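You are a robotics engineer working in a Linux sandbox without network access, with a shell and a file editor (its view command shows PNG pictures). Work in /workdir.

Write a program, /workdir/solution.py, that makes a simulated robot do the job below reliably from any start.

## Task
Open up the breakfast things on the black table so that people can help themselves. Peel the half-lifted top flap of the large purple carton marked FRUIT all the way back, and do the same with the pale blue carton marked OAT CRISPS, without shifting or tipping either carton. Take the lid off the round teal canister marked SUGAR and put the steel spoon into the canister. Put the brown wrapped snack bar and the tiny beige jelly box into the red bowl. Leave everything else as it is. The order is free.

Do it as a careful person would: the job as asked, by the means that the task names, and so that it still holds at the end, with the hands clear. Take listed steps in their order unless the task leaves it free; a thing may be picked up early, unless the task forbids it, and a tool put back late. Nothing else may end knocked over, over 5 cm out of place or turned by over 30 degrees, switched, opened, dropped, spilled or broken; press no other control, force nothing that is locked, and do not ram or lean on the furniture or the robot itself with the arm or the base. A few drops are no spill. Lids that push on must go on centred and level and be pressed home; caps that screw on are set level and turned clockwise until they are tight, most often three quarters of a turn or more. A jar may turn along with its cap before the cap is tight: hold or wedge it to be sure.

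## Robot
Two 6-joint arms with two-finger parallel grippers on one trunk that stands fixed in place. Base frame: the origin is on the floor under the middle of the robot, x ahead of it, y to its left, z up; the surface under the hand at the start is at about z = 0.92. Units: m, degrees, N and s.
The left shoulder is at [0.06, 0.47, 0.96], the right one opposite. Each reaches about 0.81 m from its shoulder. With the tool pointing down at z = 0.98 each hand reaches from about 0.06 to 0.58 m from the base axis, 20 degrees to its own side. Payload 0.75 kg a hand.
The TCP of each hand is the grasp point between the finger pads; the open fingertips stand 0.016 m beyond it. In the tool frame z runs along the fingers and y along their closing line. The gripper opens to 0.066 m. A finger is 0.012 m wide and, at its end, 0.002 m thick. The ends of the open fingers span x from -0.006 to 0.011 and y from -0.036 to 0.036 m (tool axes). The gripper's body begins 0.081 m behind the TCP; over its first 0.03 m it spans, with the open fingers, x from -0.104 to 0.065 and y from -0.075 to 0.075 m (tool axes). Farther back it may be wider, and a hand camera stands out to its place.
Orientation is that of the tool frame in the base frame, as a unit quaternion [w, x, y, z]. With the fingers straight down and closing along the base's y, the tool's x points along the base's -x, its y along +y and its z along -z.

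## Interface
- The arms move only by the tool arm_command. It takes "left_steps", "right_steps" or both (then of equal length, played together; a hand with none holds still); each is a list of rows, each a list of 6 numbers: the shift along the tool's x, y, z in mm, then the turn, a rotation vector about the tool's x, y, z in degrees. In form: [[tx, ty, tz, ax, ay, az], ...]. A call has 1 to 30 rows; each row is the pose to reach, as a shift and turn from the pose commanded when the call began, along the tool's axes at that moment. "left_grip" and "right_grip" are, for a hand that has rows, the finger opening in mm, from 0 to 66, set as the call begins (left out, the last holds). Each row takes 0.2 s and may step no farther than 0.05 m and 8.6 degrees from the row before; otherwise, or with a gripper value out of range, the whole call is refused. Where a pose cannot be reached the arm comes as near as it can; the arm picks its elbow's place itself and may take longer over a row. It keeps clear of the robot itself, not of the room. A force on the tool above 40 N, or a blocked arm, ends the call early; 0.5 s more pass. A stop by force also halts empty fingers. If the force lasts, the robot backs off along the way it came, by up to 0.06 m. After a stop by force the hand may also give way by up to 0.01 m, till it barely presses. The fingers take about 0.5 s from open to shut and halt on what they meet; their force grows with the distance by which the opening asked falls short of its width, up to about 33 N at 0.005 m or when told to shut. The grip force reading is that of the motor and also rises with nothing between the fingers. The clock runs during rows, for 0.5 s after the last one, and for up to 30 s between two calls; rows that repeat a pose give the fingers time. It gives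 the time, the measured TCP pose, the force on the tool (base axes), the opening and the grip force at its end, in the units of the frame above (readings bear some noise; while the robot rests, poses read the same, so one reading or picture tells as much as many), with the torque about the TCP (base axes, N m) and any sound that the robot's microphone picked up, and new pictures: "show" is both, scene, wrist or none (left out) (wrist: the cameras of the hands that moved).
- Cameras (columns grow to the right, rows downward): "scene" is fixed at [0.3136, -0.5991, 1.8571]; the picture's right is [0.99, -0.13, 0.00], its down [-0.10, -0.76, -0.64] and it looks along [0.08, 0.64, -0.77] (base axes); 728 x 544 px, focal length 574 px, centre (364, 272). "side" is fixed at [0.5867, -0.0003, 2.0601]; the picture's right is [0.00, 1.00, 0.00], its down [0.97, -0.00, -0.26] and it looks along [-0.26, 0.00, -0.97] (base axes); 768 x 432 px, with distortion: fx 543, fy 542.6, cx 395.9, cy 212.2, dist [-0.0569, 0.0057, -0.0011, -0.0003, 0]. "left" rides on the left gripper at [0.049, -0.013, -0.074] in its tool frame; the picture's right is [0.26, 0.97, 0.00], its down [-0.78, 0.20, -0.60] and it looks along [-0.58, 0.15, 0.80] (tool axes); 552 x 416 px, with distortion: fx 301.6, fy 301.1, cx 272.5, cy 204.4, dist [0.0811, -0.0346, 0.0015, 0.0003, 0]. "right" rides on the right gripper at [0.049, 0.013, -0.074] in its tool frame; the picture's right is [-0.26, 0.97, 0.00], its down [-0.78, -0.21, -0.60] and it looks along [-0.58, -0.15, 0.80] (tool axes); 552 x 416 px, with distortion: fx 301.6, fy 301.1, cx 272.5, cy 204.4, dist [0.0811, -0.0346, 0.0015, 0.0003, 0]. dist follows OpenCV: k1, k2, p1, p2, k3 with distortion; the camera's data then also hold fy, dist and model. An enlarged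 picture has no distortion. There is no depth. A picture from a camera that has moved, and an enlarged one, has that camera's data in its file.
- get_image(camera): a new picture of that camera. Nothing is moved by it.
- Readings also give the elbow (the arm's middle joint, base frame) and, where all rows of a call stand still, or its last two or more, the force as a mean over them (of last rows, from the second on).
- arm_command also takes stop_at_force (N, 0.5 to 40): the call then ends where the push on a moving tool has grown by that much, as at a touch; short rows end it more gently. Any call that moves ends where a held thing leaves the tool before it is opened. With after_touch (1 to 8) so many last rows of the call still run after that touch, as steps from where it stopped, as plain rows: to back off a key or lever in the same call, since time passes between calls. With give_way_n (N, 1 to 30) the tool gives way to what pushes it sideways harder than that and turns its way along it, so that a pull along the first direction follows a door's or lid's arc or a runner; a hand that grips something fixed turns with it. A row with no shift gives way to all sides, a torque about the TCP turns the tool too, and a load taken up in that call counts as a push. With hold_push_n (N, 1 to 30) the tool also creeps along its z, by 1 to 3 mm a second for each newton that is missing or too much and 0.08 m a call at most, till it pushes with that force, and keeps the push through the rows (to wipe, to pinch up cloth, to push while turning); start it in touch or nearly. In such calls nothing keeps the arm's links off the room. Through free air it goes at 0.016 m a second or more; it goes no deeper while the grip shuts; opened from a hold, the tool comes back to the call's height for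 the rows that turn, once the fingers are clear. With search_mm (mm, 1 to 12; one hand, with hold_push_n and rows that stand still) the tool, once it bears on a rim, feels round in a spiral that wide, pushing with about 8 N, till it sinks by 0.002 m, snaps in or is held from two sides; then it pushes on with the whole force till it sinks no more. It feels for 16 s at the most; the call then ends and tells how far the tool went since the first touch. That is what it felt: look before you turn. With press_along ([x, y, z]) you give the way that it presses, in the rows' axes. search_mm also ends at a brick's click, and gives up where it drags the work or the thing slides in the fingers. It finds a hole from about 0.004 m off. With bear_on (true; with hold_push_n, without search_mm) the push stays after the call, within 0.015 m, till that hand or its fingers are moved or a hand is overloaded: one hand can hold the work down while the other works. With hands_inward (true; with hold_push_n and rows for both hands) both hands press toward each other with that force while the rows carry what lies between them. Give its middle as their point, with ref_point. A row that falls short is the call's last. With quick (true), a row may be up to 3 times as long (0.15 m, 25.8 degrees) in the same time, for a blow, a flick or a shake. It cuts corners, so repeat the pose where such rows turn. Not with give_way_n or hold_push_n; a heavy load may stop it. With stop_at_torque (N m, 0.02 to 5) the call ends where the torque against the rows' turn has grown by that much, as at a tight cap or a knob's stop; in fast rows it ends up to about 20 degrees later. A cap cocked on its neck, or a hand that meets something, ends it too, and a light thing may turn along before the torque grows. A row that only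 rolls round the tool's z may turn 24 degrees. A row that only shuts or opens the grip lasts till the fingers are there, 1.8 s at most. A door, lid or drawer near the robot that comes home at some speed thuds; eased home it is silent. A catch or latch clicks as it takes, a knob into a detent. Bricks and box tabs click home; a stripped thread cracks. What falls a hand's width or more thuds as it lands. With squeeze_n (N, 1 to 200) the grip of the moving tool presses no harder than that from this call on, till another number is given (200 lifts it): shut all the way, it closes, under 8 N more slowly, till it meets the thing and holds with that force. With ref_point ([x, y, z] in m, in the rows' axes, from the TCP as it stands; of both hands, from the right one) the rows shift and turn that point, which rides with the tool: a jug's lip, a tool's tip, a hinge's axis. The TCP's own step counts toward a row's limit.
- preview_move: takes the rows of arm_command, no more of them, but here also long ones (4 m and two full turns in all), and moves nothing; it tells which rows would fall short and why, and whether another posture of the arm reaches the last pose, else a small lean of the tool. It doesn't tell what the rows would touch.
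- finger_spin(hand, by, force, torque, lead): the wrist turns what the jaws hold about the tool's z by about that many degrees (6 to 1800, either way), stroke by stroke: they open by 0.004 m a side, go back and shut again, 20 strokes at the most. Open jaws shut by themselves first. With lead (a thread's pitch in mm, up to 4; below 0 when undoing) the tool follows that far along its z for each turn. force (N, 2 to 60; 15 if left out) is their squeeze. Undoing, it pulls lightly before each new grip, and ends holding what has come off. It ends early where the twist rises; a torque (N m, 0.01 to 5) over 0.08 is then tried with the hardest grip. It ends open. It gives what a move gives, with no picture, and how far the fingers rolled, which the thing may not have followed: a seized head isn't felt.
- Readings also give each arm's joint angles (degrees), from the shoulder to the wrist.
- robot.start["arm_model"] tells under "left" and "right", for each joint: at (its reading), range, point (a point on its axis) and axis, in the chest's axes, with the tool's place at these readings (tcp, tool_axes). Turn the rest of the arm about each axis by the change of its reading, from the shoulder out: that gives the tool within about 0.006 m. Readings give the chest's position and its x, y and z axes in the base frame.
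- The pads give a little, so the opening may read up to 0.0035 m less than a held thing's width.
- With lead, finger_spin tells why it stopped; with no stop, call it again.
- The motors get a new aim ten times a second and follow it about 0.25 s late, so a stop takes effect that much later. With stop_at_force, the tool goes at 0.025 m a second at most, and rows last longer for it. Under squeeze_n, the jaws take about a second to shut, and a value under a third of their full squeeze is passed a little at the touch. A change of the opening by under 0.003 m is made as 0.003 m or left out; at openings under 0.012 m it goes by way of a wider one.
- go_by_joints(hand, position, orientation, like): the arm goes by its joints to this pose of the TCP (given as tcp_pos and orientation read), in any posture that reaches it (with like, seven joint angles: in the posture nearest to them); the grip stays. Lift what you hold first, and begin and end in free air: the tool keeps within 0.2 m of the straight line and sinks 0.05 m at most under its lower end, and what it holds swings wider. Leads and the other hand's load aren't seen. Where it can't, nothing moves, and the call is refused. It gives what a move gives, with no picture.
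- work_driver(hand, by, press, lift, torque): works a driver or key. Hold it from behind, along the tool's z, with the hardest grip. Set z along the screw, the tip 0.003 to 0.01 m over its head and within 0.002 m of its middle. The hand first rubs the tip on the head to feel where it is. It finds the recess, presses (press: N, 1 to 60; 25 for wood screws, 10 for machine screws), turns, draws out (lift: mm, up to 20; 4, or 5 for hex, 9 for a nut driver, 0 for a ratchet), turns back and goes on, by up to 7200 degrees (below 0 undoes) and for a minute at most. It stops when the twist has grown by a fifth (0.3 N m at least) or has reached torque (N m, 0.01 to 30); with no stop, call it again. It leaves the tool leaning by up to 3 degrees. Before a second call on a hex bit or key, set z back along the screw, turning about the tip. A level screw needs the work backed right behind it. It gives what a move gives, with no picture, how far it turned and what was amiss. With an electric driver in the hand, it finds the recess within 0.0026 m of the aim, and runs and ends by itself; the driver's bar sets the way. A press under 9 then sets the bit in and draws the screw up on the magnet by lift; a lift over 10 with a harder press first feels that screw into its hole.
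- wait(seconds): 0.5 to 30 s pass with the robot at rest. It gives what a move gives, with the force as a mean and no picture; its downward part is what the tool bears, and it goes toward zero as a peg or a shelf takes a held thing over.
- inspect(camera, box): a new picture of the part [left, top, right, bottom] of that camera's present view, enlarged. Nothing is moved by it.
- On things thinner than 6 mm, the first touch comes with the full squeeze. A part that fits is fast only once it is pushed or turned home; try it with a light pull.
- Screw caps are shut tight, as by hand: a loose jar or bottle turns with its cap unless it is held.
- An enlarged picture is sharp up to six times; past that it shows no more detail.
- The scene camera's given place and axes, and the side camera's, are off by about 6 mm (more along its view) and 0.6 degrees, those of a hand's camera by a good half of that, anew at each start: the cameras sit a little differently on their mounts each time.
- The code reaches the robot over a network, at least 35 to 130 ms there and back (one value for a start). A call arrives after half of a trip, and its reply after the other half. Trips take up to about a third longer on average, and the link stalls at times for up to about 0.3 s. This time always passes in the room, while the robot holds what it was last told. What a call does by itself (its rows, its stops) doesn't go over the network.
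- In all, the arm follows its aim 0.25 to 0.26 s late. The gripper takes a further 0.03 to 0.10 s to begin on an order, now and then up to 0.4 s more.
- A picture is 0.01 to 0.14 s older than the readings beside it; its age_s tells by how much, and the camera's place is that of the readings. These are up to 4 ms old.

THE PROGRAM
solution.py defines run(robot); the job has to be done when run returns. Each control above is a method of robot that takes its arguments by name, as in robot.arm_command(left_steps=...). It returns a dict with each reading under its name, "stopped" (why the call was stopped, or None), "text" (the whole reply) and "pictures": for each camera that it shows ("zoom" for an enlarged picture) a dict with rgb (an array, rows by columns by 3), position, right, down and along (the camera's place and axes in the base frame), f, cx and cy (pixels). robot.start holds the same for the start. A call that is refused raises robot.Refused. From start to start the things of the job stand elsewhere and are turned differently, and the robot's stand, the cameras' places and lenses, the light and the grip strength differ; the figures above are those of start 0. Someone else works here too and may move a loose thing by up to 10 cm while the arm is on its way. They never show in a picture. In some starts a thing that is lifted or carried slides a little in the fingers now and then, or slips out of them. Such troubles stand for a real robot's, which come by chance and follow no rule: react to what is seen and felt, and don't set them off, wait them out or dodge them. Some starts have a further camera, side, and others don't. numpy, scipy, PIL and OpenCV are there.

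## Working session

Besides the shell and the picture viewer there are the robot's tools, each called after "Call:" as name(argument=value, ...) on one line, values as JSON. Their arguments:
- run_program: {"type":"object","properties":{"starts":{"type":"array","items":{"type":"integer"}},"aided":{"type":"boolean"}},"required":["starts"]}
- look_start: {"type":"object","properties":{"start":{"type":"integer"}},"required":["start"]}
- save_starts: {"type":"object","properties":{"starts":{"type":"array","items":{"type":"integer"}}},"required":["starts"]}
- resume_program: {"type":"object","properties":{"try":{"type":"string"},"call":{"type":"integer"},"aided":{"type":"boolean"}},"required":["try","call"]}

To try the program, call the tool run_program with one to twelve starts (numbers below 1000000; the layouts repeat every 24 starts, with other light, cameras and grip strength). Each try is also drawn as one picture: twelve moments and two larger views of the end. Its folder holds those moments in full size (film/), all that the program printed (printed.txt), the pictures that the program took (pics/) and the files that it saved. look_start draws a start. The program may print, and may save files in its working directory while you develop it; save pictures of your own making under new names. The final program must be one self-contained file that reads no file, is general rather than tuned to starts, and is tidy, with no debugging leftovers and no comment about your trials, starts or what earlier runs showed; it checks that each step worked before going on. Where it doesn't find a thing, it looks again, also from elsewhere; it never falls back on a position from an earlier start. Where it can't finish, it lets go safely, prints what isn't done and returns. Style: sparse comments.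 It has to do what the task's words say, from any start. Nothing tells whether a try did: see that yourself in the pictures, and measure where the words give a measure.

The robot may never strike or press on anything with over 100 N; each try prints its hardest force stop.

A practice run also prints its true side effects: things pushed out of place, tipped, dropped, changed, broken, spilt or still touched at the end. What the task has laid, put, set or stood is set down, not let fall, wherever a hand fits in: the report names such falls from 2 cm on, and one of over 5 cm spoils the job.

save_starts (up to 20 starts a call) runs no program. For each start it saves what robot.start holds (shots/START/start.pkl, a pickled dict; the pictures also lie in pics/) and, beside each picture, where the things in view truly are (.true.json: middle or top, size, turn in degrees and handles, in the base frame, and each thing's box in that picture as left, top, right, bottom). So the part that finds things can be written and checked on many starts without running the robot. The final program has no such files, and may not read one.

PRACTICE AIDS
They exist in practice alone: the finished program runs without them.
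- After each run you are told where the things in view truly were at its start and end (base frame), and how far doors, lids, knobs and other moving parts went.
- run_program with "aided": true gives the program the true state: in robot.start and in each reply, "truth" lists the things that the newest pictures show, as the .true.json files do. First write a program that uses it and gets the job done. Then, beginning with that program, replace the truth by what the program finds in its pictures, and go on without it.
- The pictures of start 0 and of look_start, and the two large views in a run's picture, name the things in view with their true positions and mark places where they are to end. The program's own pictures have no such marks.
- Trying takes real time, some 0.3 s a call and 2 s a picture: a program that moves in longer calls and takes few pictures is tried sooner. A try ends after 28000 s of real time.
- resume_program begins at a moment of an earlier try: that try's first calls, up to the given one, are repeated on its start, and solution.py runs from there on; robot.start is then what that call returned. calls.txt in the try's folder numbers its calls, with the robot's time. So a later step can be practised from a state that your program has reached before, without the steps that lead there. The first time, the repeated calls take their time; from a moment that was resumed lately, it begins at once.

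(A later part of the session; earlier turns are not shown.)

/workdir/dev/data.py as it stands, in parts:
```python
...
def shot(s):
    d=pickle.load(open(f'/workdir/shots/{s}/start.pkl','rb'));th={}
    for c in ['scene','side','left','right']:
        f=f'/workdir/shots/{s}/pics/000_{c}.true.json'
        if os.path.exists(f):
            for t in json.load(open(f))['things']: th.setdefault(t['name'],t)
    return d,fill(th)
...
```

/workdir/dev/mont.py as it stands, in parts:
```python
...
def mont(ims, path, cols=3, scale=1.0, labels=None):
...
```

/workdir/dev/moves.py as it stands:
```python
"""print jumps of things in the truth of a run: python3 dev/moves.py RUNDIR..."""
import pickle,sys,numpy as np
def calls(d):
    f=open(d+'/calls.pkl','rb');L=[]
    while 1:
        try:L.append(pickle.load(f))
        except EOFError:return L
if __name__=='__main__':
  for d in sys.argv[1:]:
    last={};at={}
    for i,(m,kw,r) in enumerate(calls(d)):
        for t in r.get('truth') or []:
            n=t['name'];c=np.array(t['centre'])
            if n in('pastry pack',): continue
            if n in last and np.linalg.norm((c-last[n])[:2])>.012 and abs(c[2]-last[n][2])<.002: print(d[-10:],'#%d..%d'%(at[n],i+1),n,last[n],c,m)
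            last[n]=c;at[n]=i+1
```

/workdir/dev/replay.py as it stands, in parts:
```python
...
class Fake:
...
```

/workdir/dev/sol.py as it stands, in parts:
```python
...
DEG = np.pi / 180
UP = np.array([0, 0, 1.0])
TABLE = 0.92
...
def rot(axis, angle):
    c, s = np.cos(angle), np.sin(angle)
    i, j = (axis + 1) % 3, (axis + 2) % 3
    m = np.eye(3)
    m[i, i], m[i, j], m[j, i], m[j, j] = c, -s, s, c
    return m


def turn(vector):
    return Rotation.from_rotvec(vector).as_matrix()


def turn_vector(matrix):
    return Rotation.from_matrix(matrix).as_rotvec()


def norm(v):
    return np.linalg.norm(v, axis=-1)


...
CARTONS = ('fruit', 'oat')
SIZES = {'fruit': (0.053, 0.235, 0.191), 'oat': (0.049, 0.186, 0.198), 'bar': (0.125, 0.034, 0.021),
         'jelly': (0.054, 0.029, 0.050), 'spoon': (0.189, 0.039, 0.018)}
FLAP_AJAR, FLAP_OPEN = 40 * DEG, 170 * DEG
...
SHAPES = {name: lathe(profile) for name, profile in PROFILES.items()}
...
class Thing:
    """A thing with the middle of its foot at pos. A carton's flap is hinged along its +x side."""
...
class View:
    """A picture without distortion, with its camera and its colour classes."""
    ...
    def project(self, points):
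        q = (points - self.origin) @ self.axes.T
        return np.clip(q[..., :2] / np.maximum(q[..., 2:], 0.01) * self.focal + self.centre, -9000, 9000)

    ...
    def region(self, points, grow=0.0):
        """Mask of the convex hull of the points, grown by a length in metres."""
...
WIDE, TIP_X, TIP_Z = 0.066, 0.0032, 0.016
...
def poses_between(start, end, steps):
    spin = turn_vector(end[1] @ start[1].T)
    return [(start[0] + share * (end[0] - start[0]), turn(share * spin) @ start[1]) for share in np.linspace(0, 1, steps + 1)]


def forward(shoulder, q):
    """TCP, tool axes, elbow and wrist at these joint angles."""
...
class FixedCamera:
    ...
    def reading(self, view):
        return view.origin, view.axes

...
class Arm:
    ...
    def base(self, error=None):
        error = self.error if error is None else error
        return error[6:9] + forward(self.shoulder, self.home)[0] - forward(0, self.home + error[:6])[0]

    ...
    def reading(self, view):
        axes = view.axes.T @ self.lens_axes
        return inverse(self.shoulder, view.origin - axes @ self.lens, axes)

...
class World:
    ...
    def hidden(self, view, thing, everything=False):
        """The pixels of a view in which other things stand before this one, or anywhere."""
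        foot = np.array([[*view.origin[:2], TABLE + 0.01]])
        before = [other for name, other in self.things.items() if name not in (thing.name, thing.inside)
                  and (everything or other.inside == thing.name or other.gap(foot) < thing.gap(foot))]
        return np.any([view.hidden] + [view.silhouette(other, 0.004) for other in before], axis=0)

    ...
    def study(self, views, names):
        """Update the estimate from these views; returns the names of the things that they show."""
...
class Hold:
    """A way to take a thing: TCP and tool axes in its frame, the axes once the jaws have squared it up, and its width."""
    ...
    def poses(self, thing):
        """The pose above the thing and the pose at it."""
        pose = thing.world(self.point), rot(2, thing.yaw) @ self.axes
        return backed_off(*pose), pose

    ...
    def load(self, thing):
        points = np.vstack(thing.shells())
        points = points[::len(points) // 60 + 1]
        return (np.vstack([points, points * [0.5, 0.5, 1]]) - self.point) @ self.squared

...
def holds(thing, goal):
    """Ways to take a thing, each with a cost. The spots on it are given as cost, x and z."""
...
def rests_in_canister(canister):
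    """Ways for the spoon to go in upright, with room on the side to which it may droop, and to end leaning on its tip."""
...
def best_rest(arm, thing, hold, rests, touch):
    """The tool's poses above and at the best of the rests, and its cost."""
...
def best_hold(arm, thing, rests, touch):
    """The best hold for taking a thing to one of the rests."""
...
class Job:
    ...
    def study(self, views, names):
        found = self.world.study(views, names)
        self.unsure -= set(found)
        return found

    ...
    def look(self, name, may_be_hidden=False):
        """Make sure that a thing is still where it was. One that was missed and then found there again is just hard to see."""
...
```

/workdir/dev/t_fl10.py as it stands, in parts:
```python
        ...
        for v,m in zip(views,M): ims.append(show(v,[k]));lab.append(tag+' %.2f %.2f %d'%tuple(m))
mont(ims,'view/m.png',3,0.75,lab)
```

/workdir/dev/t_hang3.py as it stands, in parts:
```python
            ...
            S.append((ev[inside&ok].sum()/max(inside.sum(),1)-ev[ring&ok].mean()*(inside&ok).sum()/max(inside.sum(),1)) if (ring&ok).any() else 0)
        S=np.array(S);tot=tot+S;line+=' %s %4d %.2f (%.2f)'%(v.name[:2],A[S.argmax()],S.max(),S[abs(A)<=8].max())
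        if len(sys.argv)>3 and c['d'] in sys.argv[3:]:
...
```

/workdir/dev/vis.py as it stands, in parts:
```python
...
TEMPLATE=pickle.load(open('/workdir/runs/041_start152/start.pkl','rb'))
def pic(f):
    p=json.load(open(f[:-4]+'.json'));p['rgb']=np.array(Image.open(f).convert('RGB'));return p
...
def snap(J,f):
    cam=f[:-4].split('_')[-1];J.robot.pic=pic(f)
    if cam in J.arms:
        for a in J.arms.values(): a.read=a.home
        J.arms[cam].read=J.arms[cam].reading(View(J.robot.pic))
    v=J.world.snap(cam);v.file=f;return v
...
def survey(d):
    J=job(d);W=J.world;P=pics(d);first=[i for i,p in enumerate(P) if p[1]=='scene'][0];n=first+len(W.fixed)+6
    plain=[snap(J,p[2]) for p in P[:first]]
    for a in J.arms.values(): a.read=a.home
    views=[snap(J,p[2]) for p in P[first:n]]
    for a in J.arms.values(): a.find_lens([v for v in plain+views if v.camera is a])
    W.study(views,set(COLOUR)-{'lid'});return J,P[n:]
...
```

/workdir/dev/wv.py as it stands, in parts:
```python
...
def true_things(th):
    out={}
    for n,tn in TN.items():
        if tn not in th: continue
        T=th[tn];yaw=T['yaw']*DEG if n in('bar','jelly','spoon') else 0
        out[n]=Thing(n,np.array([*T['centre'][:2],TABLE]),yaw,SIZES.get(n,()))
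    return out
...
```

```bash
cd /workdir && cat > dev/vis3.py <<'E'
"""collects the looks at the held spoon above the canister, from any run's pictures"""
import sys;sys.path.insert(0,'/workdir/dev')
from vis import *
def groups(P):
    G=[]
    for p in P:
        if G and p[0]==G[-1][-1][0]+1 and p[1] in('scene','side') and (G[-1][-1][1],p[1])!=('side','scene'): G[-1].append(p)
        else: G.append([p])
    return G
def cases(d):
    try: J,P=survey(d)
    except Exception as e: return []
    W=J.world;out=[];look=None;back=None
    if 'spoon' not in W.things: return []
    for g in groups(P):
        n,cam,f=g[0]
        if cam not in J.arms:
            if look and back is None and 8<n-look[0]<30: back=[p[2] for p in g]
            continue
        j=json.load(open(f[:-4]+'.json'));a=J.arms[cam];q=a.reading(View({**j,'dist':None,'rgb':np.zeros((4,4,3))}));pos,axes=forward(a.base(),q+a.error[:6])[:2]
        can=W.things['canister']
        if pos[2]<.985 and norm(pos-can.pos)<.45 and cam=='left':
            can.covered=False;W.study([snap(J,p[2]) for p in g],['spoon']);s=W.things['spoon']
            if norm(pos-s.pos)<.09:
                def miss(h):
                    p,ax=poses_between(*h.poses(s),2)[1];return norm(p-pos)+.1*norm(turn_vector(ax@axes.T))
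                h=min((h for _,h in holds(s,'canister')),key=miss);look=(n,h,miss(h));back=None
        elif back and norm((pos-can.pos)[:2])<.1 and pos[2]>1.15:
            keep=W.things.pop('spoon');can.covered=False
            views=[snap(J,p[2]) for p in g];a.opening=.003;W.study(views,['canister']);a.opening=WIDE
            out.append(dict(run=d[5:],n=n,hold=vars(look[1]),miss=look[2],pose=a.pose,back=back,backread=look,can=W.things['canister'].pos,
                            views=[(v.file,v.camera.name,v.origin,v.axes,np.packbits(v.hidden)) for v in views[1:]]))
            out[-1].pop('backread');W.things['spoon']=keep;look=back=None
    print(d,[(c['n'],round(c['miss'],3)) for c in out],flush=True);return out
if __name__=='__main__':
    from multiprocessing import Pool
    ds=sorted(sum((glob.glob('runs/%s_start*'%r) for r in sys.argv[2].split(',')),[]))
    pickle.dump(sum(Pool(2).map(cases,ds,1),[]),open(sys.argv[1],'wb'))
E
time OMP_NUM_THREADS=1 timeout 570 python3 dev/vis3.py dev/spoonset.pkl 035,038,039,040 2>&1 | sed 's/np.float64//g' | cut -c6-120 | paste - - -
```

```text
035_start112 [(351, (0.004))]	035_start113 [(347, (0.003))]	035_start115 [(437, (0.007))]
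035_start114 [(457, (0.002))]	035_start116 [(345, (0.012))]	035_start117 [(392, (0.002))]
035_start118 [(350, (0.005))]	035_start119 [(349, (0.004))]	035_start120 []
035_start121 [(589, (0.004))]	035_start122 [(342, (0.004))]	035_start123 [(346, (0.003))]
038_start116 [(362, (0.002))]	038_start120 [(349, (0.004))]	038_start121 [(365, (0.004))]
038_start124 [(349, (0.004))]	038_start125 [(368, (0.007))]	038_start126 [(353, (0.002))]
038_start127 [(415, (0.004))]	038_start128 [(349, (0.002))]	038_start129 [(368, (0.003))]
038_start130 [(354, (0.003))]	038_start131 [(351, (0.003))]	038_start132 [(381, (0.002))]
039_start133 [(348, (0.003))]	039_start134 [(359, (0.003))]	039_start135 [(373, (0.004))]
039_start136 [(359, (0.003))]	039_start137 [(359, (0.003))]	039_start138 [(370, (0.001))]
039_start139 [(355, (0.004))]	039_start140 [(359, (0.002))]	039_start141 [(411, (0.002))]
039_start142 [(354, (0.004))]	039_start143 [(353, (0.005))]	039_start144 [(352, (0.002))]
040_start145 [(348, (0.003))]	040_start146 [(349, (0.004))]	040_start147 [(350, (0.002))]
040_start148 [(351, (0.002))]	040_start149 [(352, (0.005))]	040_start150 [(363, (0.008))]
040_start151 [(354, (0.004))]	040_start152 [(368, (0.003))]	040_start153 [(415, (0.003))]
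040_start154 [(361, (0.005)), (424, (0.004)), (486, (0.003))]	040_start155 [(651, (0.008))]	040_start156 [(360, (0.003))]
real	2m56.727s
user	5m43.318s
sys	0m1.349s
```

```bash
cd /workdir && cat > dev/t_turn.py <<'E'
import sys;sys.path.insert(0,'/workdir/dev')
from vis import *
C=pickle.load(open('dev/spoonset.pkl','rb'));A=np.arange(-80,81,4)
def load(c):
    after=[]
    for f,cam,o,ax,hid in c['views']:
        v=View(pic(f));v.origin,v.axes=o,ax;v.hidden=np.unpackbits(hid)[:v.hidden.size].reshape(v.shape)>0;after.append(v)
    return [View(pic(f)) for f in c['back']],after
def curves(c,ims=None):
    hold=Hold(**c['hold']);pos,axes=c['pose'];out=[]
    for old,view in zip(*load(c)):
        sharp, soft = (cv2.GaussianBlur(view.tone - old.tone, (0, 0), blur) for blur in (0.8, 2.5))
        change, shown = np.minimum(2 * norm(sharp - soft), 1), ~(view.hidden | old.hidden);S=np.zeros(len(A))
        at=lambda P,a:pos + (P - hold.point) @ hold.squared @ rot(1, a*DEG) @ axes.T
        for k, angle in enumerate(A):
            scoop = at(SHAPES['scoop'],angle)
            inside, around = view.region(scoop, 0.002), view.region(scoop, 0.02) & ~view.region(scoop, 0.008) & shown
            if inside.any() and around.any(): S[k] = (change[inside & shown] - change[around].mean()).sum() / inside.sum()
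        out.append(S)
        if ims is not None:
            cc=view.project(pos);K=2;lo=(cc-100).astype(int)
            for I in(np.uint8(np.dstack([change*255,change*255*shown,change*255*shown+60*~shown]).clip(0,255)),np.uint8(view.rgb)):
                im=cv2.resize(cv2.getRectSubPix(I,(200,200),tuple(map(float,lo+99.5))),(400,400))
                for a,col in((0,(0,255,0)),(A[S.argmax()],(255,0,0))): cv2.polylines(im,[cv2.convexHull(np.int32((view.project(at(SHAPES['scoop'],a))-lo)*K))],True,col,1)
                ims.append(im)
    return np.array(out)
if __name__=='__main__':
    ims=[];lab=[]
    for c in C:
        tag='%s:%d'%(c['run'].replace('_start','/'),c['n'])
        if sys.argv[1:] and tag not in sys.argv[1:]: continue
        S=curves(c,ims if sys.argv[1:] else None);T=S.sum(0);lab+=[tag]*4
        print(tag,' '.join('%4d %.2f (%.2f)'%(A[s.argmax()],s.max(),s[abs(A)<=12].max()) for s in(*S,T)),'far %.2f'%T[abs(A)>24].max())
    if ims: mont(ims,'view/m.png',4,1,lab)
E
OMP_NUM_THREADS=1 python3 dev/t_turn.py
```

```text
035/112:351  -80 0.00 (0.00)   -4 0.02 (0.02)   -4 0.02 (0.02) far 0.00
035/113:347    0 0.61 (0.61)    0 0.16 (0.16)    0 0.77 (0.77) far 0.21
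035/114:457    4 0.51 (0.51)    0 0.47 (0.47)    0 0.91 (0.91) far 0.03
035/115:437   20 0.47 (0.19)   24 0.34 (0.00)   24 0.76 (0.05) far 0.52
035/116:345    8 0.74 (0.74)   12 0.16 (0.16)    8 0.89 (0.89) far 0.07
035/117:392   56 0.20 (0.18)  -36 0.26 (0.04)  -36 0.45 (0.18) far 0.45
035/118:350  -80 0.00 (0.00)   24 0.06 (0.04)   24 0.06 (0.04) far 0.06
035/119:349    4 0.36 (0.36)   24 0.04 (0.01)    4 0.36 (0.36) far 0.26
035/121:589    0 0.63 (0.63)  -80 0.00 (0.00)    0 0.63 (0.63) far 0.10
035/122:342   48 0.00 (0.00)    4 0.51 (0.51)    4 0.51 (0.51) far 0.04
035/123:346    4 0.47 (0.47)   12 0.13 (0.13)    4 0.46 (0.46) far 0.03
038/116:362    0 0.60 (0.60)    4 0.11 (0.11)    0 0.66 (0.66) far 0.06
038/120:349   -4 0.39 (0.39)   -4 0.21 (0.21)   -4 0.60 (0.60) far 0.19
038/121:365    0 0.65 (0.65)   76 0.03 (0.00)    0 0.65 (0.65) far 0.07
038/124:349    0 0.32 (0.32)    8 0.02 (0.02)    0 0.33 (0.33) far 0.01
038/125:368   -4 0.42 (0.42)   -4 0.35 (0.35)   -4 0.77 (0.77) far 0.08
038/126:353    0 0.72 (0.72)    0 0.31 (0.31)    0 1.03 (1.03) far 0.02
038/127:415  -20 0.28 (0.22)  -24 0.13 (0.10)  -20 0.41 (0.32) far 0.30
038/128:349  -80 0.00 (0.00)    0 0.30 (0.30)    0 0.30 (0.30) far 0.06
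038/129:368    0 0.68 (0.68)  -16 0.18 (0.05)    0 0.65 (0.65) far 0.00
038/130:354  -76 0.35 (0.28)  -44 0.28 (0.21)    0 0.46 (0.46) far 0.43
038/131:351    0 0.58 (0.58)    0 0.14 (0.14)    0 0.72 (0.72) far 0.14
038/132:381   -4 0.55 (0.55)    0 0.41 (0.41)    0 0.95 (0.95) far 0.11
039/133:348  -32 0.36 (0.09)    8 0.20 (0.20)    8 0.27 (0.27) far 0.15
039/134:359  -80 0.00 (0.00)  -20 0.10 (0.01)  -20 0.10 (0.01) far 0.02
039/135:373  -64 0.09 (0.00)  -12 0.29 (0.29)  -12 0.29 (0.29) far 0.15
039/136:359  -12 0.41 (0.41)  -24 0.10 (0.04)  -20 0.47 (0.45) far 0.27
039/137:359   -4 0.46 (0.46)   28 0.08 (0.03)   -4 0.46 (0.46) far 0.07
039/138:370    8 0.67 (0.67)    4 0.32 (0.32)    8 0.97 (0.97) far 0.18
039/139:355    0 0.61 (0.61)    4 0.34 (0.34)    0 0.94 (0.94) far 0.41
039/140:359   -4 0.15 (0.15)   -4 0.42 (0.42)   -4 0.57 (0.57) far 0.07
039/141:411    4 0.30 (0.30)   12 0.19 (0.19)    8 0.43 (0.43) far 0.13
039/142:354   -4 0.22 (0.22)   48 0.06 (0.00)   -4 0.22 (0.22) far 0.04
039/143:353  -12 0.16 (0.16)   16 0.15 (0.11)   16 0.22 (0.19) far 0.11
039/144:352  -76 0.39 (-0.03)  -32 0.22 (0.18)  -36 0.46 (0.11) far 0.46
040/145:348  -80 0.00 (0.00)    0 0.33 (0.33)    0 0.33 (0.33) far 0.09
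040/146:349    0 0.62 (0.62)    0 0.43 (0.43)    0 1.06 (1.06) far 0.19
040/147:350    0 0.58 (0.58)   12 0.11 (0.11)    0 0.59 (0.59) far 0.04
040/148:351    0 0.42 (0.42)   28 0.03 (0.00)    0 0.42 (0.42) far 0.06
040/149:352  -80 0.24 (0.00)   -8 0.02 (0.02)  -80 0.21 (0.02) far 0.21
040/150:363    0 0.42 (0.42)  -52 0.06 (0.00)    0 0.42 (0.42) far 0.06
040/151:354    0 0.28 (0.28)   -4 0.10 (0.10)    0 0.34 (0.34) far 0.10
040/152:368    0 0.57 (0.57)    0 0.32 (0.32)    0 0.89 (0.89) far 0.12
040/153:415    0 0.64 (0.64)  -20 0.08 (0.03)    0 0.64 (0.64) far 0.00
040/154:361  -64 0.44 (-0.01)   -8 0.42 (0.42)  -64 0.49 (0.37) far 0.49
040/154:424   60 0.36 (0.13)   16 0.46 (0.46)   16 0.63 (0.60) far 0.59
040/154:486   72 0.32 (0.04)   12 0.48 (0.48)   12 0.47 (0.47) far 0.34
040/155:651  -80 0.00 (0.00)    4 0.14 (0.14)    4 0.14 (0.14) far 0.06
040/156:360    4 0.61 (0.61)   20 0.13 (0.06)    4 0.61 (0.61) far 0.20
```

```bash
cd /workdir && OMP_NUM_THREADS=1 python3 dev/t_turn.py 035/115:437 035/117:392 039/144:352 040/154:361 040/154:424 >/dev/null; python3 -c "
import cv2;i=cv2.imread('view/m.png');cv2.imwrite('view/m.png',cv2.resize(i,None,fx=.8,fy=.8,interpolation=cv2.INTER_AREA))"
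```

```text
(no output)
```

View /workdir/view/m.png

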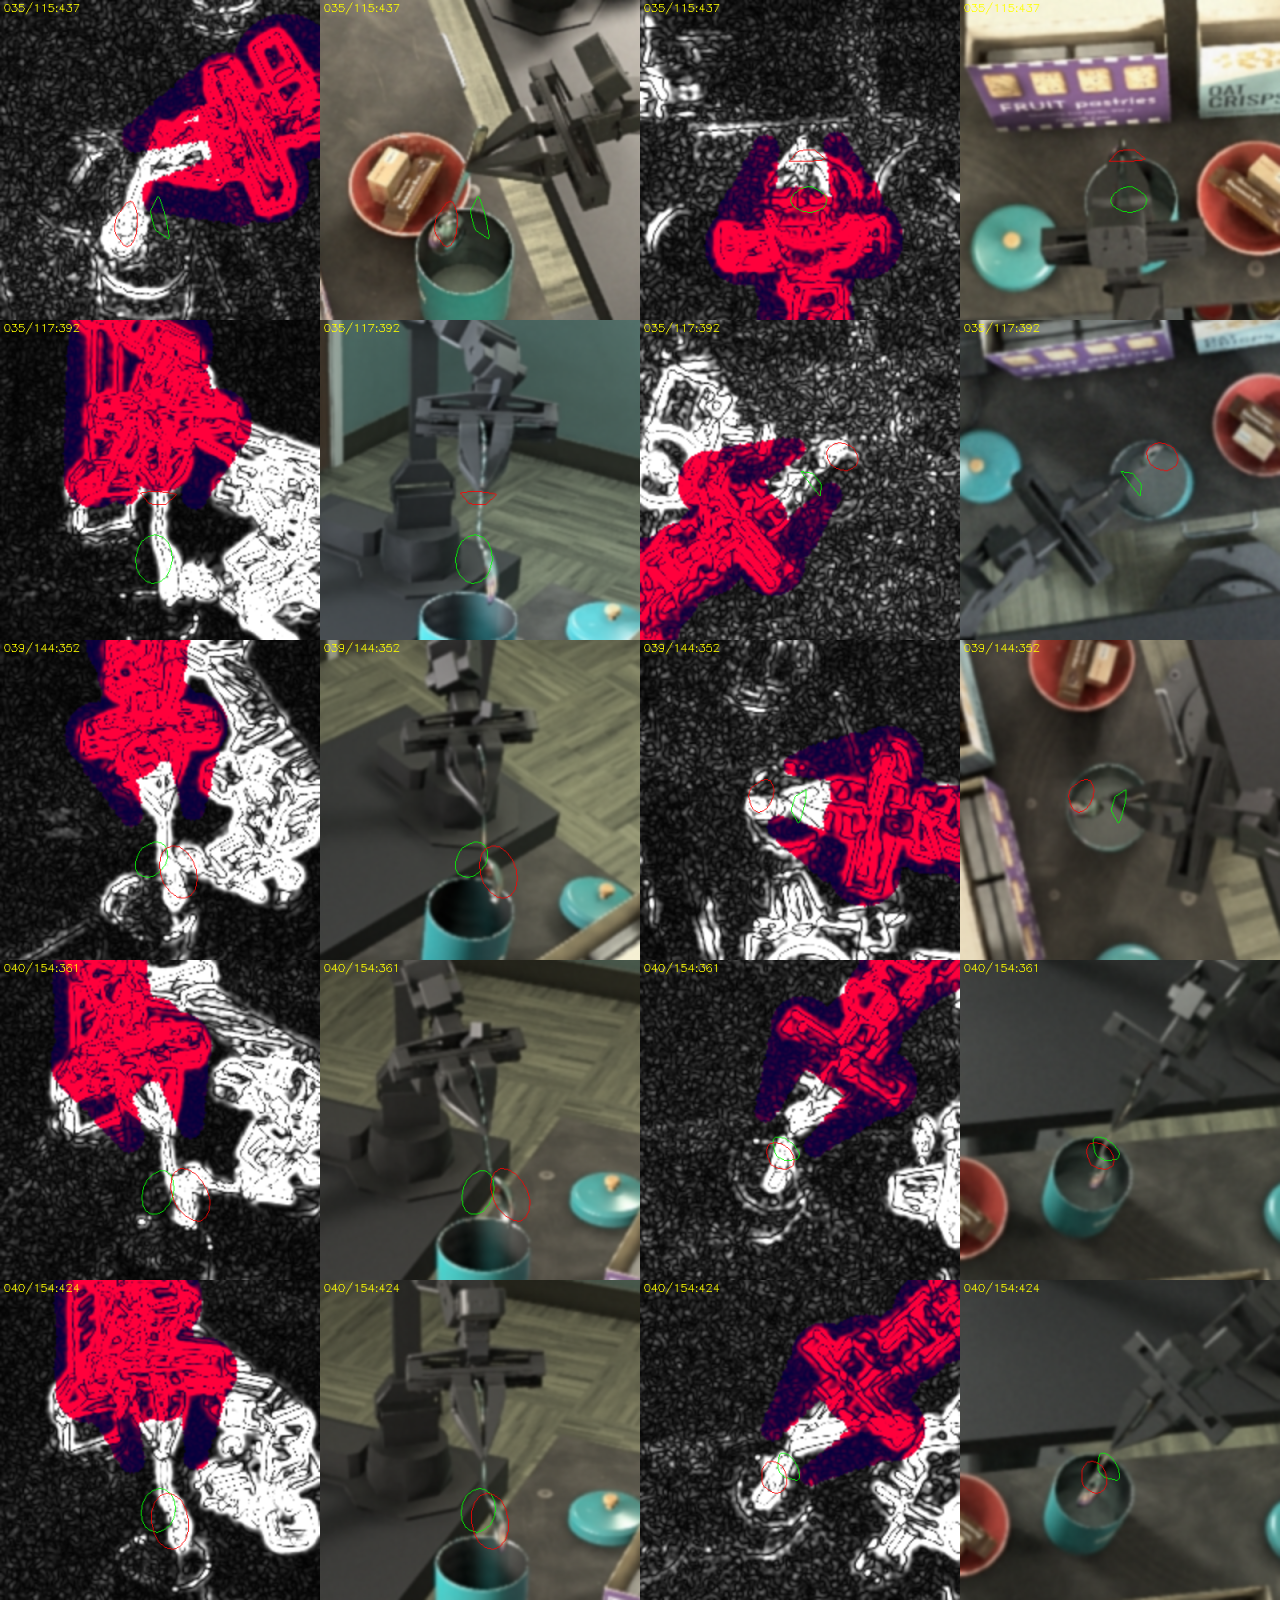

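```bash
cd /workdir
cat > dev/t_swung.py <<'E'
import sys;sys.path.insert(0,'/workdir/dev')
from vis import *
import sol
def rests2(canister,entries):
    options, tip = [], np.array([SIZES['spoon'][0] / 2, 0, 0.012])
    for spin, side, (entry,lean) in product(np.arange(0, 360, 15), (0, -45, 45, -90, 90, 180), entries):
        upright, away = rot(2, spin * DEG) @ rot(1, np.pi / 2), rot(2, (spin + 180 + side) * DEG)
        tips = canister.pos + UP * 0.165 + upright[:, 2] * 0.02, canister.pos + UP * 0.009 - away[:, 0] * 0.021
        frames = [turn(away[:, 1] * angle * DEG) @ upright for angle in (entry, lean)]
        options.append((abs(side) / 400 + (26 - lean) / 50+(entry-4)/20, [(point - axes @ tip, axes) for point, axes in zip(tips, frames)]))
    return options
for s in range(24):
    r=Fake();r.start=TEMPLATE;J=Job(r);T=true_things(shot(s)[1]);arm=J.arms['left']
    if 'oat' not in T or 'fruit' not in T:
        th=shot(s)[1]
        for k in CARTONS: T[k]=Thing(k,np.array([th[TN[k]+' flap']['pivot'][0]-SIZES[k][0]/2,th[TN[k]+' flap']['pivot'][1],TABLE]),0,SIZES[k])
    for k in CARTONS: T[k].flap=FLAP_OPEN
    T['canister'].covered=False;J.things.update(T);sp=T['spoon']
    hold=best_hold(arm,sp,rests_in_canister(T['canister']),('canister',))
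    if hold is None: print(s,'no direct hold');continue
    J.things.pop('spoon');line='%2d'%s
    for E in([(4,26),(4,18)],[(4,26),(4,18),(22,26),(36,22)]):
        line+='  | '
        for a in(40,24,-24,-36,-48,-60,-72,-80):
            h=replace(hold,squared=hold.squared@rot(1,a*DEG));way,c=best_rest(arm,sp,h,rests2(T['canister'],E),('canister',))
            line+=' --' if way is None else ' %2d'%round(np.arccos(-(way[0][1]@h.squared.T)[2,0])/DEG)
    print(line,' spoon vs tool z %d'%(np.arccos(hold.squared[0,2])/DEG),'x in tool %.1f'%hold.squared[0,0],flush=True)
E
OMP_NUM_THREADS=1 python3 dev/t_swung.py
```

```text
 0  |  -- --  4  4  4 -- --  4  |  -- --  4  4  4 36 22  4  spoon vs tool z 62 x in tool -0.9
 1  |   4  4 -- -- -- -- -- --  |   4  4 -- -- -- -- -- --  spoon vs tool z 54 x in tool 0.8
 2  |  --  4 -- -- -- -- -- --  |  36  4 -- -- -- -- -- --  spoon vs tool z 54 x in tool 0.8
 3  |  --  4 -- -- -- -- -- --  |  36  4 -- -- -- -- -- --  spoon vs tool z 54 x in tool 0.8
 4  |  --  4 -- -- -- -- -- --  |  36  4 -- -- -- -- -- --  spoon vs tool z 54 x in tool 0.8
 5  |  -- --  4 -- -- -- -- --  |  -- --  4 -- -- -- 36 --  spoon vs tool z 76 x in tool -1.0
 6  |  -- -- -- -- -- -- -- --  |  36 36 -- -- -- -- -- --  spoon vs tool z 54 x in tool 0.8
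 7  |  -- -- -- -- -- -- -- --  |  36 36 -- -- -- -- -- --  spoon vs tool z 47 x in tool 0.7
 8  |  -- --  4 -- -- -- -- --  |  -- --  4 -- -- -- -- --  spoon vs tool z 76 x in tool -1.0
 9  |  -- --  4  4  4 -- -- --  |  -- --  4  4  4 36 36 --  spoon vs tool z 76 x in tool -1.0
10  |  -- --  4 -- -- -- -- --  |  -- --  4 36 36 36 22 22  spoon vs tool z 62 x in tool -0.9
11  |  -- -- -- -- -- -- -- --  |  36 36 -- -- -- -- -- --  spoon vs tool z 54 x in tool 0.8
12  |  --  4 -- -- -- -- -- --  |  36  4 -- -- -- -- -- --  spoon vs tool z 54 x in tool 0.8
13  |  -- --  4  4  4 -- -- --  |  -- --  4  4  4 36 36 --  spoon vs tool z 76 x in tool -1.0
14  |  -- -- -- -- -- -- -- --  |  -- -- -- -- 36 36 -- 22  spoon vs tool z 62 x in tool -0.9
15  |  -- --  4  4  4  4 -- --  |  -- --  4  4  4  4 36 --  spoon vs tool z 76 x in tool -1.0
16  |  -- -- -- -- -- -- -- --  |  -- -- -- -- -- 36 -- 22  spoon vs tool z 62 x in tool -0.9
17  |  -- -- -- -- -- -- -- --  |  36 36 -- -- -- -- -- --  spoon vs tool z 54 x in tool 0.8
18  |  --  4 -- -- -- -- -- --  |  36  4 -- -- -- -- -- --  spoon vs tool z 54 x in tool 0.8
19  |  -- --  4  4  4 -- -- --  |  -- --  4  4  4 36 36 --  spoon vs tool z 76 x in tool -1.0
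20  |  --  4 -- -- -- -- -- --  |  36  4 -- -- -- -- -- --  spoon vs tool z 62 x in tool 0.9
21  |  -- --  4  4 -- -- -- --  |  -- --  4  4 36 36 -- 22  spoon vs tool z 69 x in tool -0.9
22  |  --  4 -- -- -- -- -- --  |  36  4 -- -- -- -- -- --  spoon vs tool z 54 x in tool 0.8
23  |  -- -- -- -- -- -- -- --  |  -- 36 -- -- -- -- -- --  spoon vs tool z 54 x in tool 0.8
```

```bash
cd /workdir && cat > dev/t_turn2.py <<'E'
import sys;sys.path.insert(0,'/workdir/dev')
from t_turn import *
rows=[]
for c in C:
    h=Hold(**c['hold']);D=h.axes@h.squared.T;rv=turn_vector(D)/DEG;T=curves(c).sum(0)
    rows.append((int(c['run'].split('start')[1])%24,'%s:%d'%(c['run'].replace('_start','/'),c['n']),'x%.3f'%h.point[0],'ang%d'%(np.arccos(h.squared[0,2])/DEG),'flip%+d'%np.sign(h.squared[0,0]),'twist%d lean%d'%(round(rv[2]),round(norm(rv[:2]))),'swing %d (%.2f)'%(A[T.argmax()],T.max()) if T.max()>.4 else '?'))
for r in sorted(rows): print(*r)
E
OMP_NUM_THREADS=1 python3 dev/t_turn2.py; python3 - <<'E'
import sys,glob,pickle,re;sys.path.insert(0,'/workdir/dev')
from moves import calls
import numpy as np,os
for d in sorted(glob.glob('/workdir/runs/03[2346]*')+glob.glob('/workdir/runs/041*')):
    if not os.path.exists(d+'/calls.pkl'): continue
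    L=calls(d);o=[]
    for m,kw,r in L:
        T=[t for t in r.get('truth') or [] if t['name']=='spoon']
        if m=='arm_command' and 'left_steps' in kw and T and r['left_opening']<.012 and np.linalg.norm(np.array(T[0]['centre'])-r['left_tcp_pos'])<.07: o.append((round(r['left_opening']*1e3,1),round(r['left_grasp_force']),round(T[0].get('tilt',0))))
    print(d[14:],o[:7])
E
```

```text
0 038/120:349 x-0.028 ang69 flip-1 twist12 lean0 swing -4 (0.60)
0 039/144:352 x-0.028 ang69 flip-1 twist12 lean0 swing -36 (0.46)
1 035/121:589 x-0.030 ang54 flip+1 twist0 lean0 swing 0 (0.63)
1 038/121:365 x-0.030 ang54 flip+1 twist0 lean0 swing 0 (0.65)
1 040/145:348 x-0.029 ang62 flip+1 twist0 lean0 ?
2 035/122:342 x-0.030 ang54 flip+1 twist0 lean0 swing 4 (0.51)
2 040/146:349 x-0.029 ang62 flip+1 twist0 lean0 swing 0 (1.06)
3 035/123:346 x-0.030 ang54 flip+1 twist0 lean0 swing 4 (0.46)
3 040/147:350 x-0.030 ang54 flip+1 twist0 lean0 swing 0 (0.59)
4 038/124:349 x-0.030 ang54 flip+1 twist0 lean0 ?
4 040/148:351 x-0.030 ang54 flip+1 twist0 lean0 swing 0 (0.42)
5 038/125:368 x-0.027 ang76 flip-1 twist1 lean6 swing -4 (0.77)
5 040/149:352 x-0.027 ang76 flip-1 twist1 lean6 ?
6 038/126:353 x-0.030 ang54 flip+1 twist0 lean0 swing 0 (1.03)
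6 040/150:363 x-0.029 ang54 flip-1 twist-22 lean0 swing 0 (0.42)
7 038/127:415 x-0.051 ang47 flip-1 twist-22 lean0 swing -20 (0.41)
7 040/151:354 x-0.051 ang47 flip-1 twist-22 lean0 ?
8 038/128:349 x-0.027 ang76 flip-1 twist0 lean0 ?
8 040/152:368 x-0.029 ang62 flip-1 twist3 lean5 swing 0 (0.89)
9 038/129:368 x-0.027 ang76 flip-1 twist-12 lean0 swing 0 (0.65)
9 040/153:415 x-0.028 ang69 flip-1 twist0 lean0 swing 0 (0.64)
10 038/130:354 x-0.029 ang62 flip-1 twist12 lean0 swing 0 (0.46)
10 040/154:361 x-0.029 ang62 flip-1 twist12 lean0 swing -64 (0.49)
10 040/154:424 x-0.029 ang62 flip+1 twist-12 lean0 swing 16 (0.63)
10 040/154:486 x-0.029 ang54 flip+1 twist12 lean0 swing 12 (0.47)
11 038/131:351 x-0.029 ang54 flip+1 twist-12 lean0 swing 0 (0.72)
11 040/155:651 x-0.029 ang54 flip+1 twist-12 lean0 ?
12 038/132:381 x-0.030 ang54 flip+1 twist0 lean0 swing 0 (0.95)
12 040/156:360 x-0.030 ang54 flip+1 twist0 lean0 swing 4 (0.61)
13 039/133:348 x-0.027 ang76 flip-1 twist22 lean0 ?
14 039/134:359 x-0.029 ang62 flip-1 twist0 lean0 ?
15 039/135:373 x-0.027 ang76 flip-1 twist0 lean0 ?
16 035/112:351 x-0.028 ang62 flip-1 twist-22 lean0 ?
16 039/136:359 x-0.028 ang62 flip-1 twist-22 lean0 swing -20 (0.47)
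17 035/113:347 x-0.030 ang54 flip+1 twist0 lean0 swing 0 (0.77)
17 039/137:359 x-0.030 ang54 flip+1 twist0 lean0 swing -4 (0.46)
18 035/114:457 x-0.030 ang54 flip+1 twist0 lean0 swing 0 (0.91)
18 039/138:370 x-0.030 ang54 flip+1 twist0 lean0 swing 8 (0.97)
19 035/115:437 x-0.045 ang90 flip+1 twist-12 lean0 swing 24 (0.76)
19 039/139:355 x-0.045 ang90 flip+1 twist12 lean0 swing 0 (0.94)
20 035/116:345 x-0.029 ang62 flip+1 twist0 lean0 swing 8 (0.89)
20 038/116:362 x-0.029 ang62 flip+1 twist0 lean0 swing 0 (0.66)
20 039/140:359 x-0.029 ang62 flip+1 twist0 lean0 swing -4 (0.57)
21 035/117:392 x-0.028 ang69 flip-1 twist12 lean0 swing -36 (0.45)
21 039/141:411 x-0.028 ang69 flip-1 twist12 lean0 swing 8 (0.43)
22 035/118:350 x-0.029 ang54 flip+1 twist-12 lean0 ?
22 039/142:354 x-0.029 ang54 flip+1 twist-12 lean0 ?
23 035/119:349 x-0.029 ang54 flip+1 twist-12 lean0 ?
23 039/143:353 x-0.029 ang54 flip+1 twist-12 lean0 ?
032_start10 [(9.9, 24, 14), (1.5, 24, 88), (2.2, 6, 88), (2.2, 6, 91), (1.5, 23, 91), (1.5, 23, 67), (1.5, 23, 92)]
032_start108 [(9.9, 27, 4), (9.9, 27, 4), (10.5, 5, 12), (10.9, 5, 33), (10.2, 27, 33), (10.2, 27, 101), (10.2, 27, 118)]
032_start110 [(10.0, 33, 2), (10.0, 33, 2), (10.8, 7, 11), (10.9, 6, 33), (10.2, 33, 33), (10.2, 33, 75), (10.2, 32, 92)]
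032_start14 [(10.4, 20, 2), (10.4, 20, 5), (10.8, 6, 11), (11.0, 6, 32), (10.6, 20, 33), (10.6, 20, 75), (10.6, 20, 90)]
032_start24 [(1.4, 31, 87), (1.4, 31, 88), (2.1, 7, 89), (2.1, 7, 92), (1.4, 30, 93), (1.4, 31, 98), (1.4, 32, 99)]
032_start3 [(9.7, 33, 14), (0.0, 26, 4), (0.0, 25, 4), (9.9, 33, 4), (9.9, 33, 3), (10.5, 7, 11), (10.7, 7, 33)]
033_start10 [(10.2, 23, 16), (1.5, 23, 86), (2.2, 6, 88), (2.2, 6, 91), (1.5, 23, 91), (1.5, 23, 67), (1.5, 23, 92)]
033_start110 [(10.0, 33, 0), (10.0, 33, 0), (10.8, 8, 11), (10.9, 6, 33), (10.2, 33, 33), (10.2, 33, 74), (10.2, 33, 91)]
033_start14 [(10.6, 20, 1), (10.6, 20, 6), (10.9, 6, 11), (11.0, 6, 32), (10.6, 20, 33), (10.6, 20, 75), (10.6, 20, 89)]
033_start19 [(10.0, 33, 3), (10.0, 33, 3), (10.7, 7, 12), (10.7, 6, 33), (10.0, 33, 33), (10.0, 33, 33), (10.0, 33, 42)]
034_start10 [(8.7, 23, 15), (8.7, 23, 15), (8.7, 23, 15), (8.7, 23, 53), (8.7, 23, 66), (8.7, 23, 66), (8.7, 23, 87)]
034_start108 [(8.1, 27, 1), (8.1, 28, 1), (8.1, 26, 1), (8.1, 27, 71), (8.1, 28, 86), (8.1, 27, 86), (8.1, 27, 86)]
034_start13 [(1.4, 33, 87), (1.4, 33, 87), (1.4, 34, 87), (1.4, 33, 100), (1.4, 33, 100), (1.4, 33, 100), (1.4, 33, 100)]
034_start14 [(8.4, 20, 1), (8.4, 20, 1), (8.4, 20, 1), (8.4, 19, 2), (8.4, 20, 65), (8.4, 20, 88), (8.4, 20, 87)]
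034_start21 [(8.1, 33, 14), (8.1, 33, 14), (8.1, 33, 14), (8.1, 33, 14), (8.1, 33, 16), (8.1, 34, 42), (8.1, 33, 85)]
034_start8 [(8.6, 22, 2), (8.6, 22, 2), (8.6, 22, 2), (8.6, 22, 87), (8.6, 22, 87), (8.6, 22, 87), (8.6, 22, 85)]
036_start116 [(8.1, 25, 1), (8.1, 25, 1), (8.1, 25, 1), (8.1, 25, 87), (8.1, 25, 87), (8.1, 26, 87), (8.1, 25, 86)]
036_start120 []
036_start121 [(8.2, 33, 2), (8.2, 33, 1), (8.2, 33, 1), (8.2, 33, 78), (8.2, 33, 86), (8.2, 33, 86), (8.2, 32, 86)]
041_start152 [(8.4, 33, 0), (8.4, 33, 0), (8.4, 33, 1), (8.4, 33, 13), (8.4, 33, 85), (8.4, 33, 86), (8.4, 33, 86)]
041_start155 []
```

```bash
cd /workdir && cat > dev/t_twist.py <<'E'
import sys;sys.path.insert(0,'/workdir/dev')
from vis import *
import sol
H=sol.holds
def desc(h):
    if h is None: return '%-34s'%'none'
    rv=turn_vector(h.axes@h.squared.T)/DEG;return '%-34s'%('x%.3f ang%d flip%+d tw%d ln%d'%(h.point[0],np.arccos(h.squared[0,2])/DEG,np.sign(h.squared[0,0]),round(rv[2]),round(norm(rv[:2]))))
def twisted(h): return abs(turn_vector(h.axes@h.squared.T)[2])>8*DEG
for s in range(24):
    r=Fake();r.start=TEMPLATE;J=Job(r);T=true_things(shot(s)[1]);arm=J.arms['left'];th=shot(s)[1]
    for k in CARTONS: T[k]=Thing(k,np.array([th[TN[k]+' flap']['pivot'][0]-SIZES[k][0]/2,th[TN[k]+' flap']['pivot'][1],TABLE]),0,SIZES[k],FLAP_OPEN)
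    T['canister'].covered=False;J.things.update(T);sp=T['spoon'];line='%2d '%s
    for extra in(0,1.2,99):
        sol.holds=lambda t,g:[(c+extra*twisted(h),h) for c,h in H(t,g) if extra*twisted(h)<50]
        line+=desc(best_hold(arm,sp,rests_in_canister(T['canister']),('canister',)))
    print(line,'yaw %d'%(sp.yaw/DEG),sp.pos[:2],flush=True)
E
OMP_NUM_THREADS=1 python3 dev/t_twist.py
```

```text
 0 x-0.029 ang62 flip-1 tw12 ln0     x-0.045 ang90 flip+1 tw0 ln0      x-0.045 ang90 flip+1 tw0 ln0       yaw 164 [0.34 0.32]
 1 x-0.030 ang54 flip+1 tw0 ln0      x-0.030 ang54 flip+1 tw0 ln0      x-0.030 ang54 flip+1 tw0 ln0       yaw -130 [0.36 0.39]
 2 x-0.030 ang54 flip+1 tw0 ln0      x-0.030 ang54 flip+1 tw0 ln0      x-0.030 ang54 flip+1 tw0 ln0       yaw -91 [0.44 0.36]
 3 x-0.030 ang54 flip+1 tw0 ln0      x-0.030 ang54 flip+1 tw0 ln0      x-0.030 ang54 flip+1 tw0 ln0       yaw 4 [0.4  0.29]
 4 x-0.030 ang54 flip+1 tw0 ln0      x-0.030 ang54 flip+1 tw0 ln0      x-0.030 ang54 flip+1 tw0 ln0       yaw 11 [0.35 0.26]
 5 x-0.027 ang76 flip-1 tw1 ln6      x-0.027 ang76 flip-1 tw1 ln6      x-0.027 ang76 flip-1 tw1 ln6       yaw -171 [0.41 0.19]
 6 x-0.030 ang54 flip+1 tw0 ln0      x-0.030 ang54 flip+1 tw0 ln0      x-0.030 ang54 flip+1 tw0 ln0       yaw -5 [0.4  0.24]
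 7 x-0.030 ang47 flip+1 tw-22 ln0    x-0.030 ang47 flip+1 tw-22 ln0    none                               yaw 0 [0.42 0.13]
 8 x-0.027 ang76 flip-1 tw0 ln0      x-0.027 ang76 flip-1 tw0 ln0      x-0.027 ang76 flip-1 tw0 ln0       yaw -179 [0.35 0.14]
 9 x-0.027 ang76 flip-1 tw-12 ln0    x-0.027 ang76 flip-1 tw-12 ln0    none                               yaw 143 [0.41 0.3 ]
10 x-0.029 ang62 flip-1 tw12 ln0     x-0.027 ang76 flip-1 tw-1 ln6     x-0.027 ang76 flip-1 tw-1 ln6      yaw 158 [0.34 0.28]
11 x-0.030 ang54 flip+1 tw0 ln0      x-0.030 ang54 flip+1 tw0 ln0      x-0.030 ang54 flip+1 tw0 ln0       yaw 24 [0.41 0.17]
12 x-0.030 ang54 flip+1 tw0 ln0      x-0.030 ang54 flip+1 tw0 ln0      x-0.030 ang54 flip+1 tw0 ln0       yaw -115 [0.38 0.32]
13 x-0.027 ang76 flip-1 tw22 ln0     x-0.027 ang76 flip-1 tw1 ln6      x-0.027 ang76 flip-1 tw1 ln6       yaw 86 [0.39 0.25]
14 x-0.029 ang62 flip-1 tw0 ln0      x-0.029 ang62 flip-1 tw0 ln0      x-0.029 ang62 flip-1 tw0 ln0       yaw -40 [0.46 0.19]
15 x-0.027 ang76 flip-1 tw0 ln0      x-0.027 ang76 flip-1 tw0 ln0      x-0.027 ang76 flip-1 tw0 ln0       yaw -170 [0.41 0.29]
16 x-0.028 ang62 flip-1 tw-22 ln0    x-0.029 ang62 flip+1 tw3 ln5      x-0.029 ang62 flip+1 tw3 ln5       yaw 140 [0.34 0.25]
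17 x-0.030 ang54 flip+1 tw0 ln0      x-0.030 ang54 flip+1 tw0 ln0      x-0.030 ang54 flip+1 tw0 ln0       yaw 39 [0.4  0.25]
18 x-0.030 ang54 flip+1 tw0 ln0      x-0.030 ang54 flip+1 tw0 ln0      x-0.030 ang54 flip+1 tw0 ln0       yaw -1 [0.35 0.27]
19 x-0.027 ang76 flip-1 tw12 ln0     x-0.046 ang83 flip+1 tw1 ln6      x-0.046 ang83 flip+1 tw1 ln6       yaw 162 [0.45 0.33]
20 x-0.029 ang62 flip+1 tw0 ln0      x-0.029 ang62 flip+1 tw0 ln0      x-0.029 ang62 flip+1 tw0 ln0       yaw 63 [0.31 0.24]
21 x-0.028 ang69 flip-1 tw12 ln0     x-0.045 ang90 flip+1 tw0 ln0      x-0.045 ang90 flip+1 tw0 ln0       yaw 153 [0.4  0.25]
22 x-0.029 ang54 flip+1 tw-12 ln0    x-0.027 ang76 flip-1 tw0 ln0      x-0.027 ang76 flip-1 tw0 ln0       yaw 46 [0.41 0.27]
23 x-0.029 ang54 flip+1 tw-12 ln0    x-0.030 ang54 flip+1 tw-3 ln5     x-0.030 ang54 flip+1 tw-3 ln5      yaw 23 [0.37 0.17]
```

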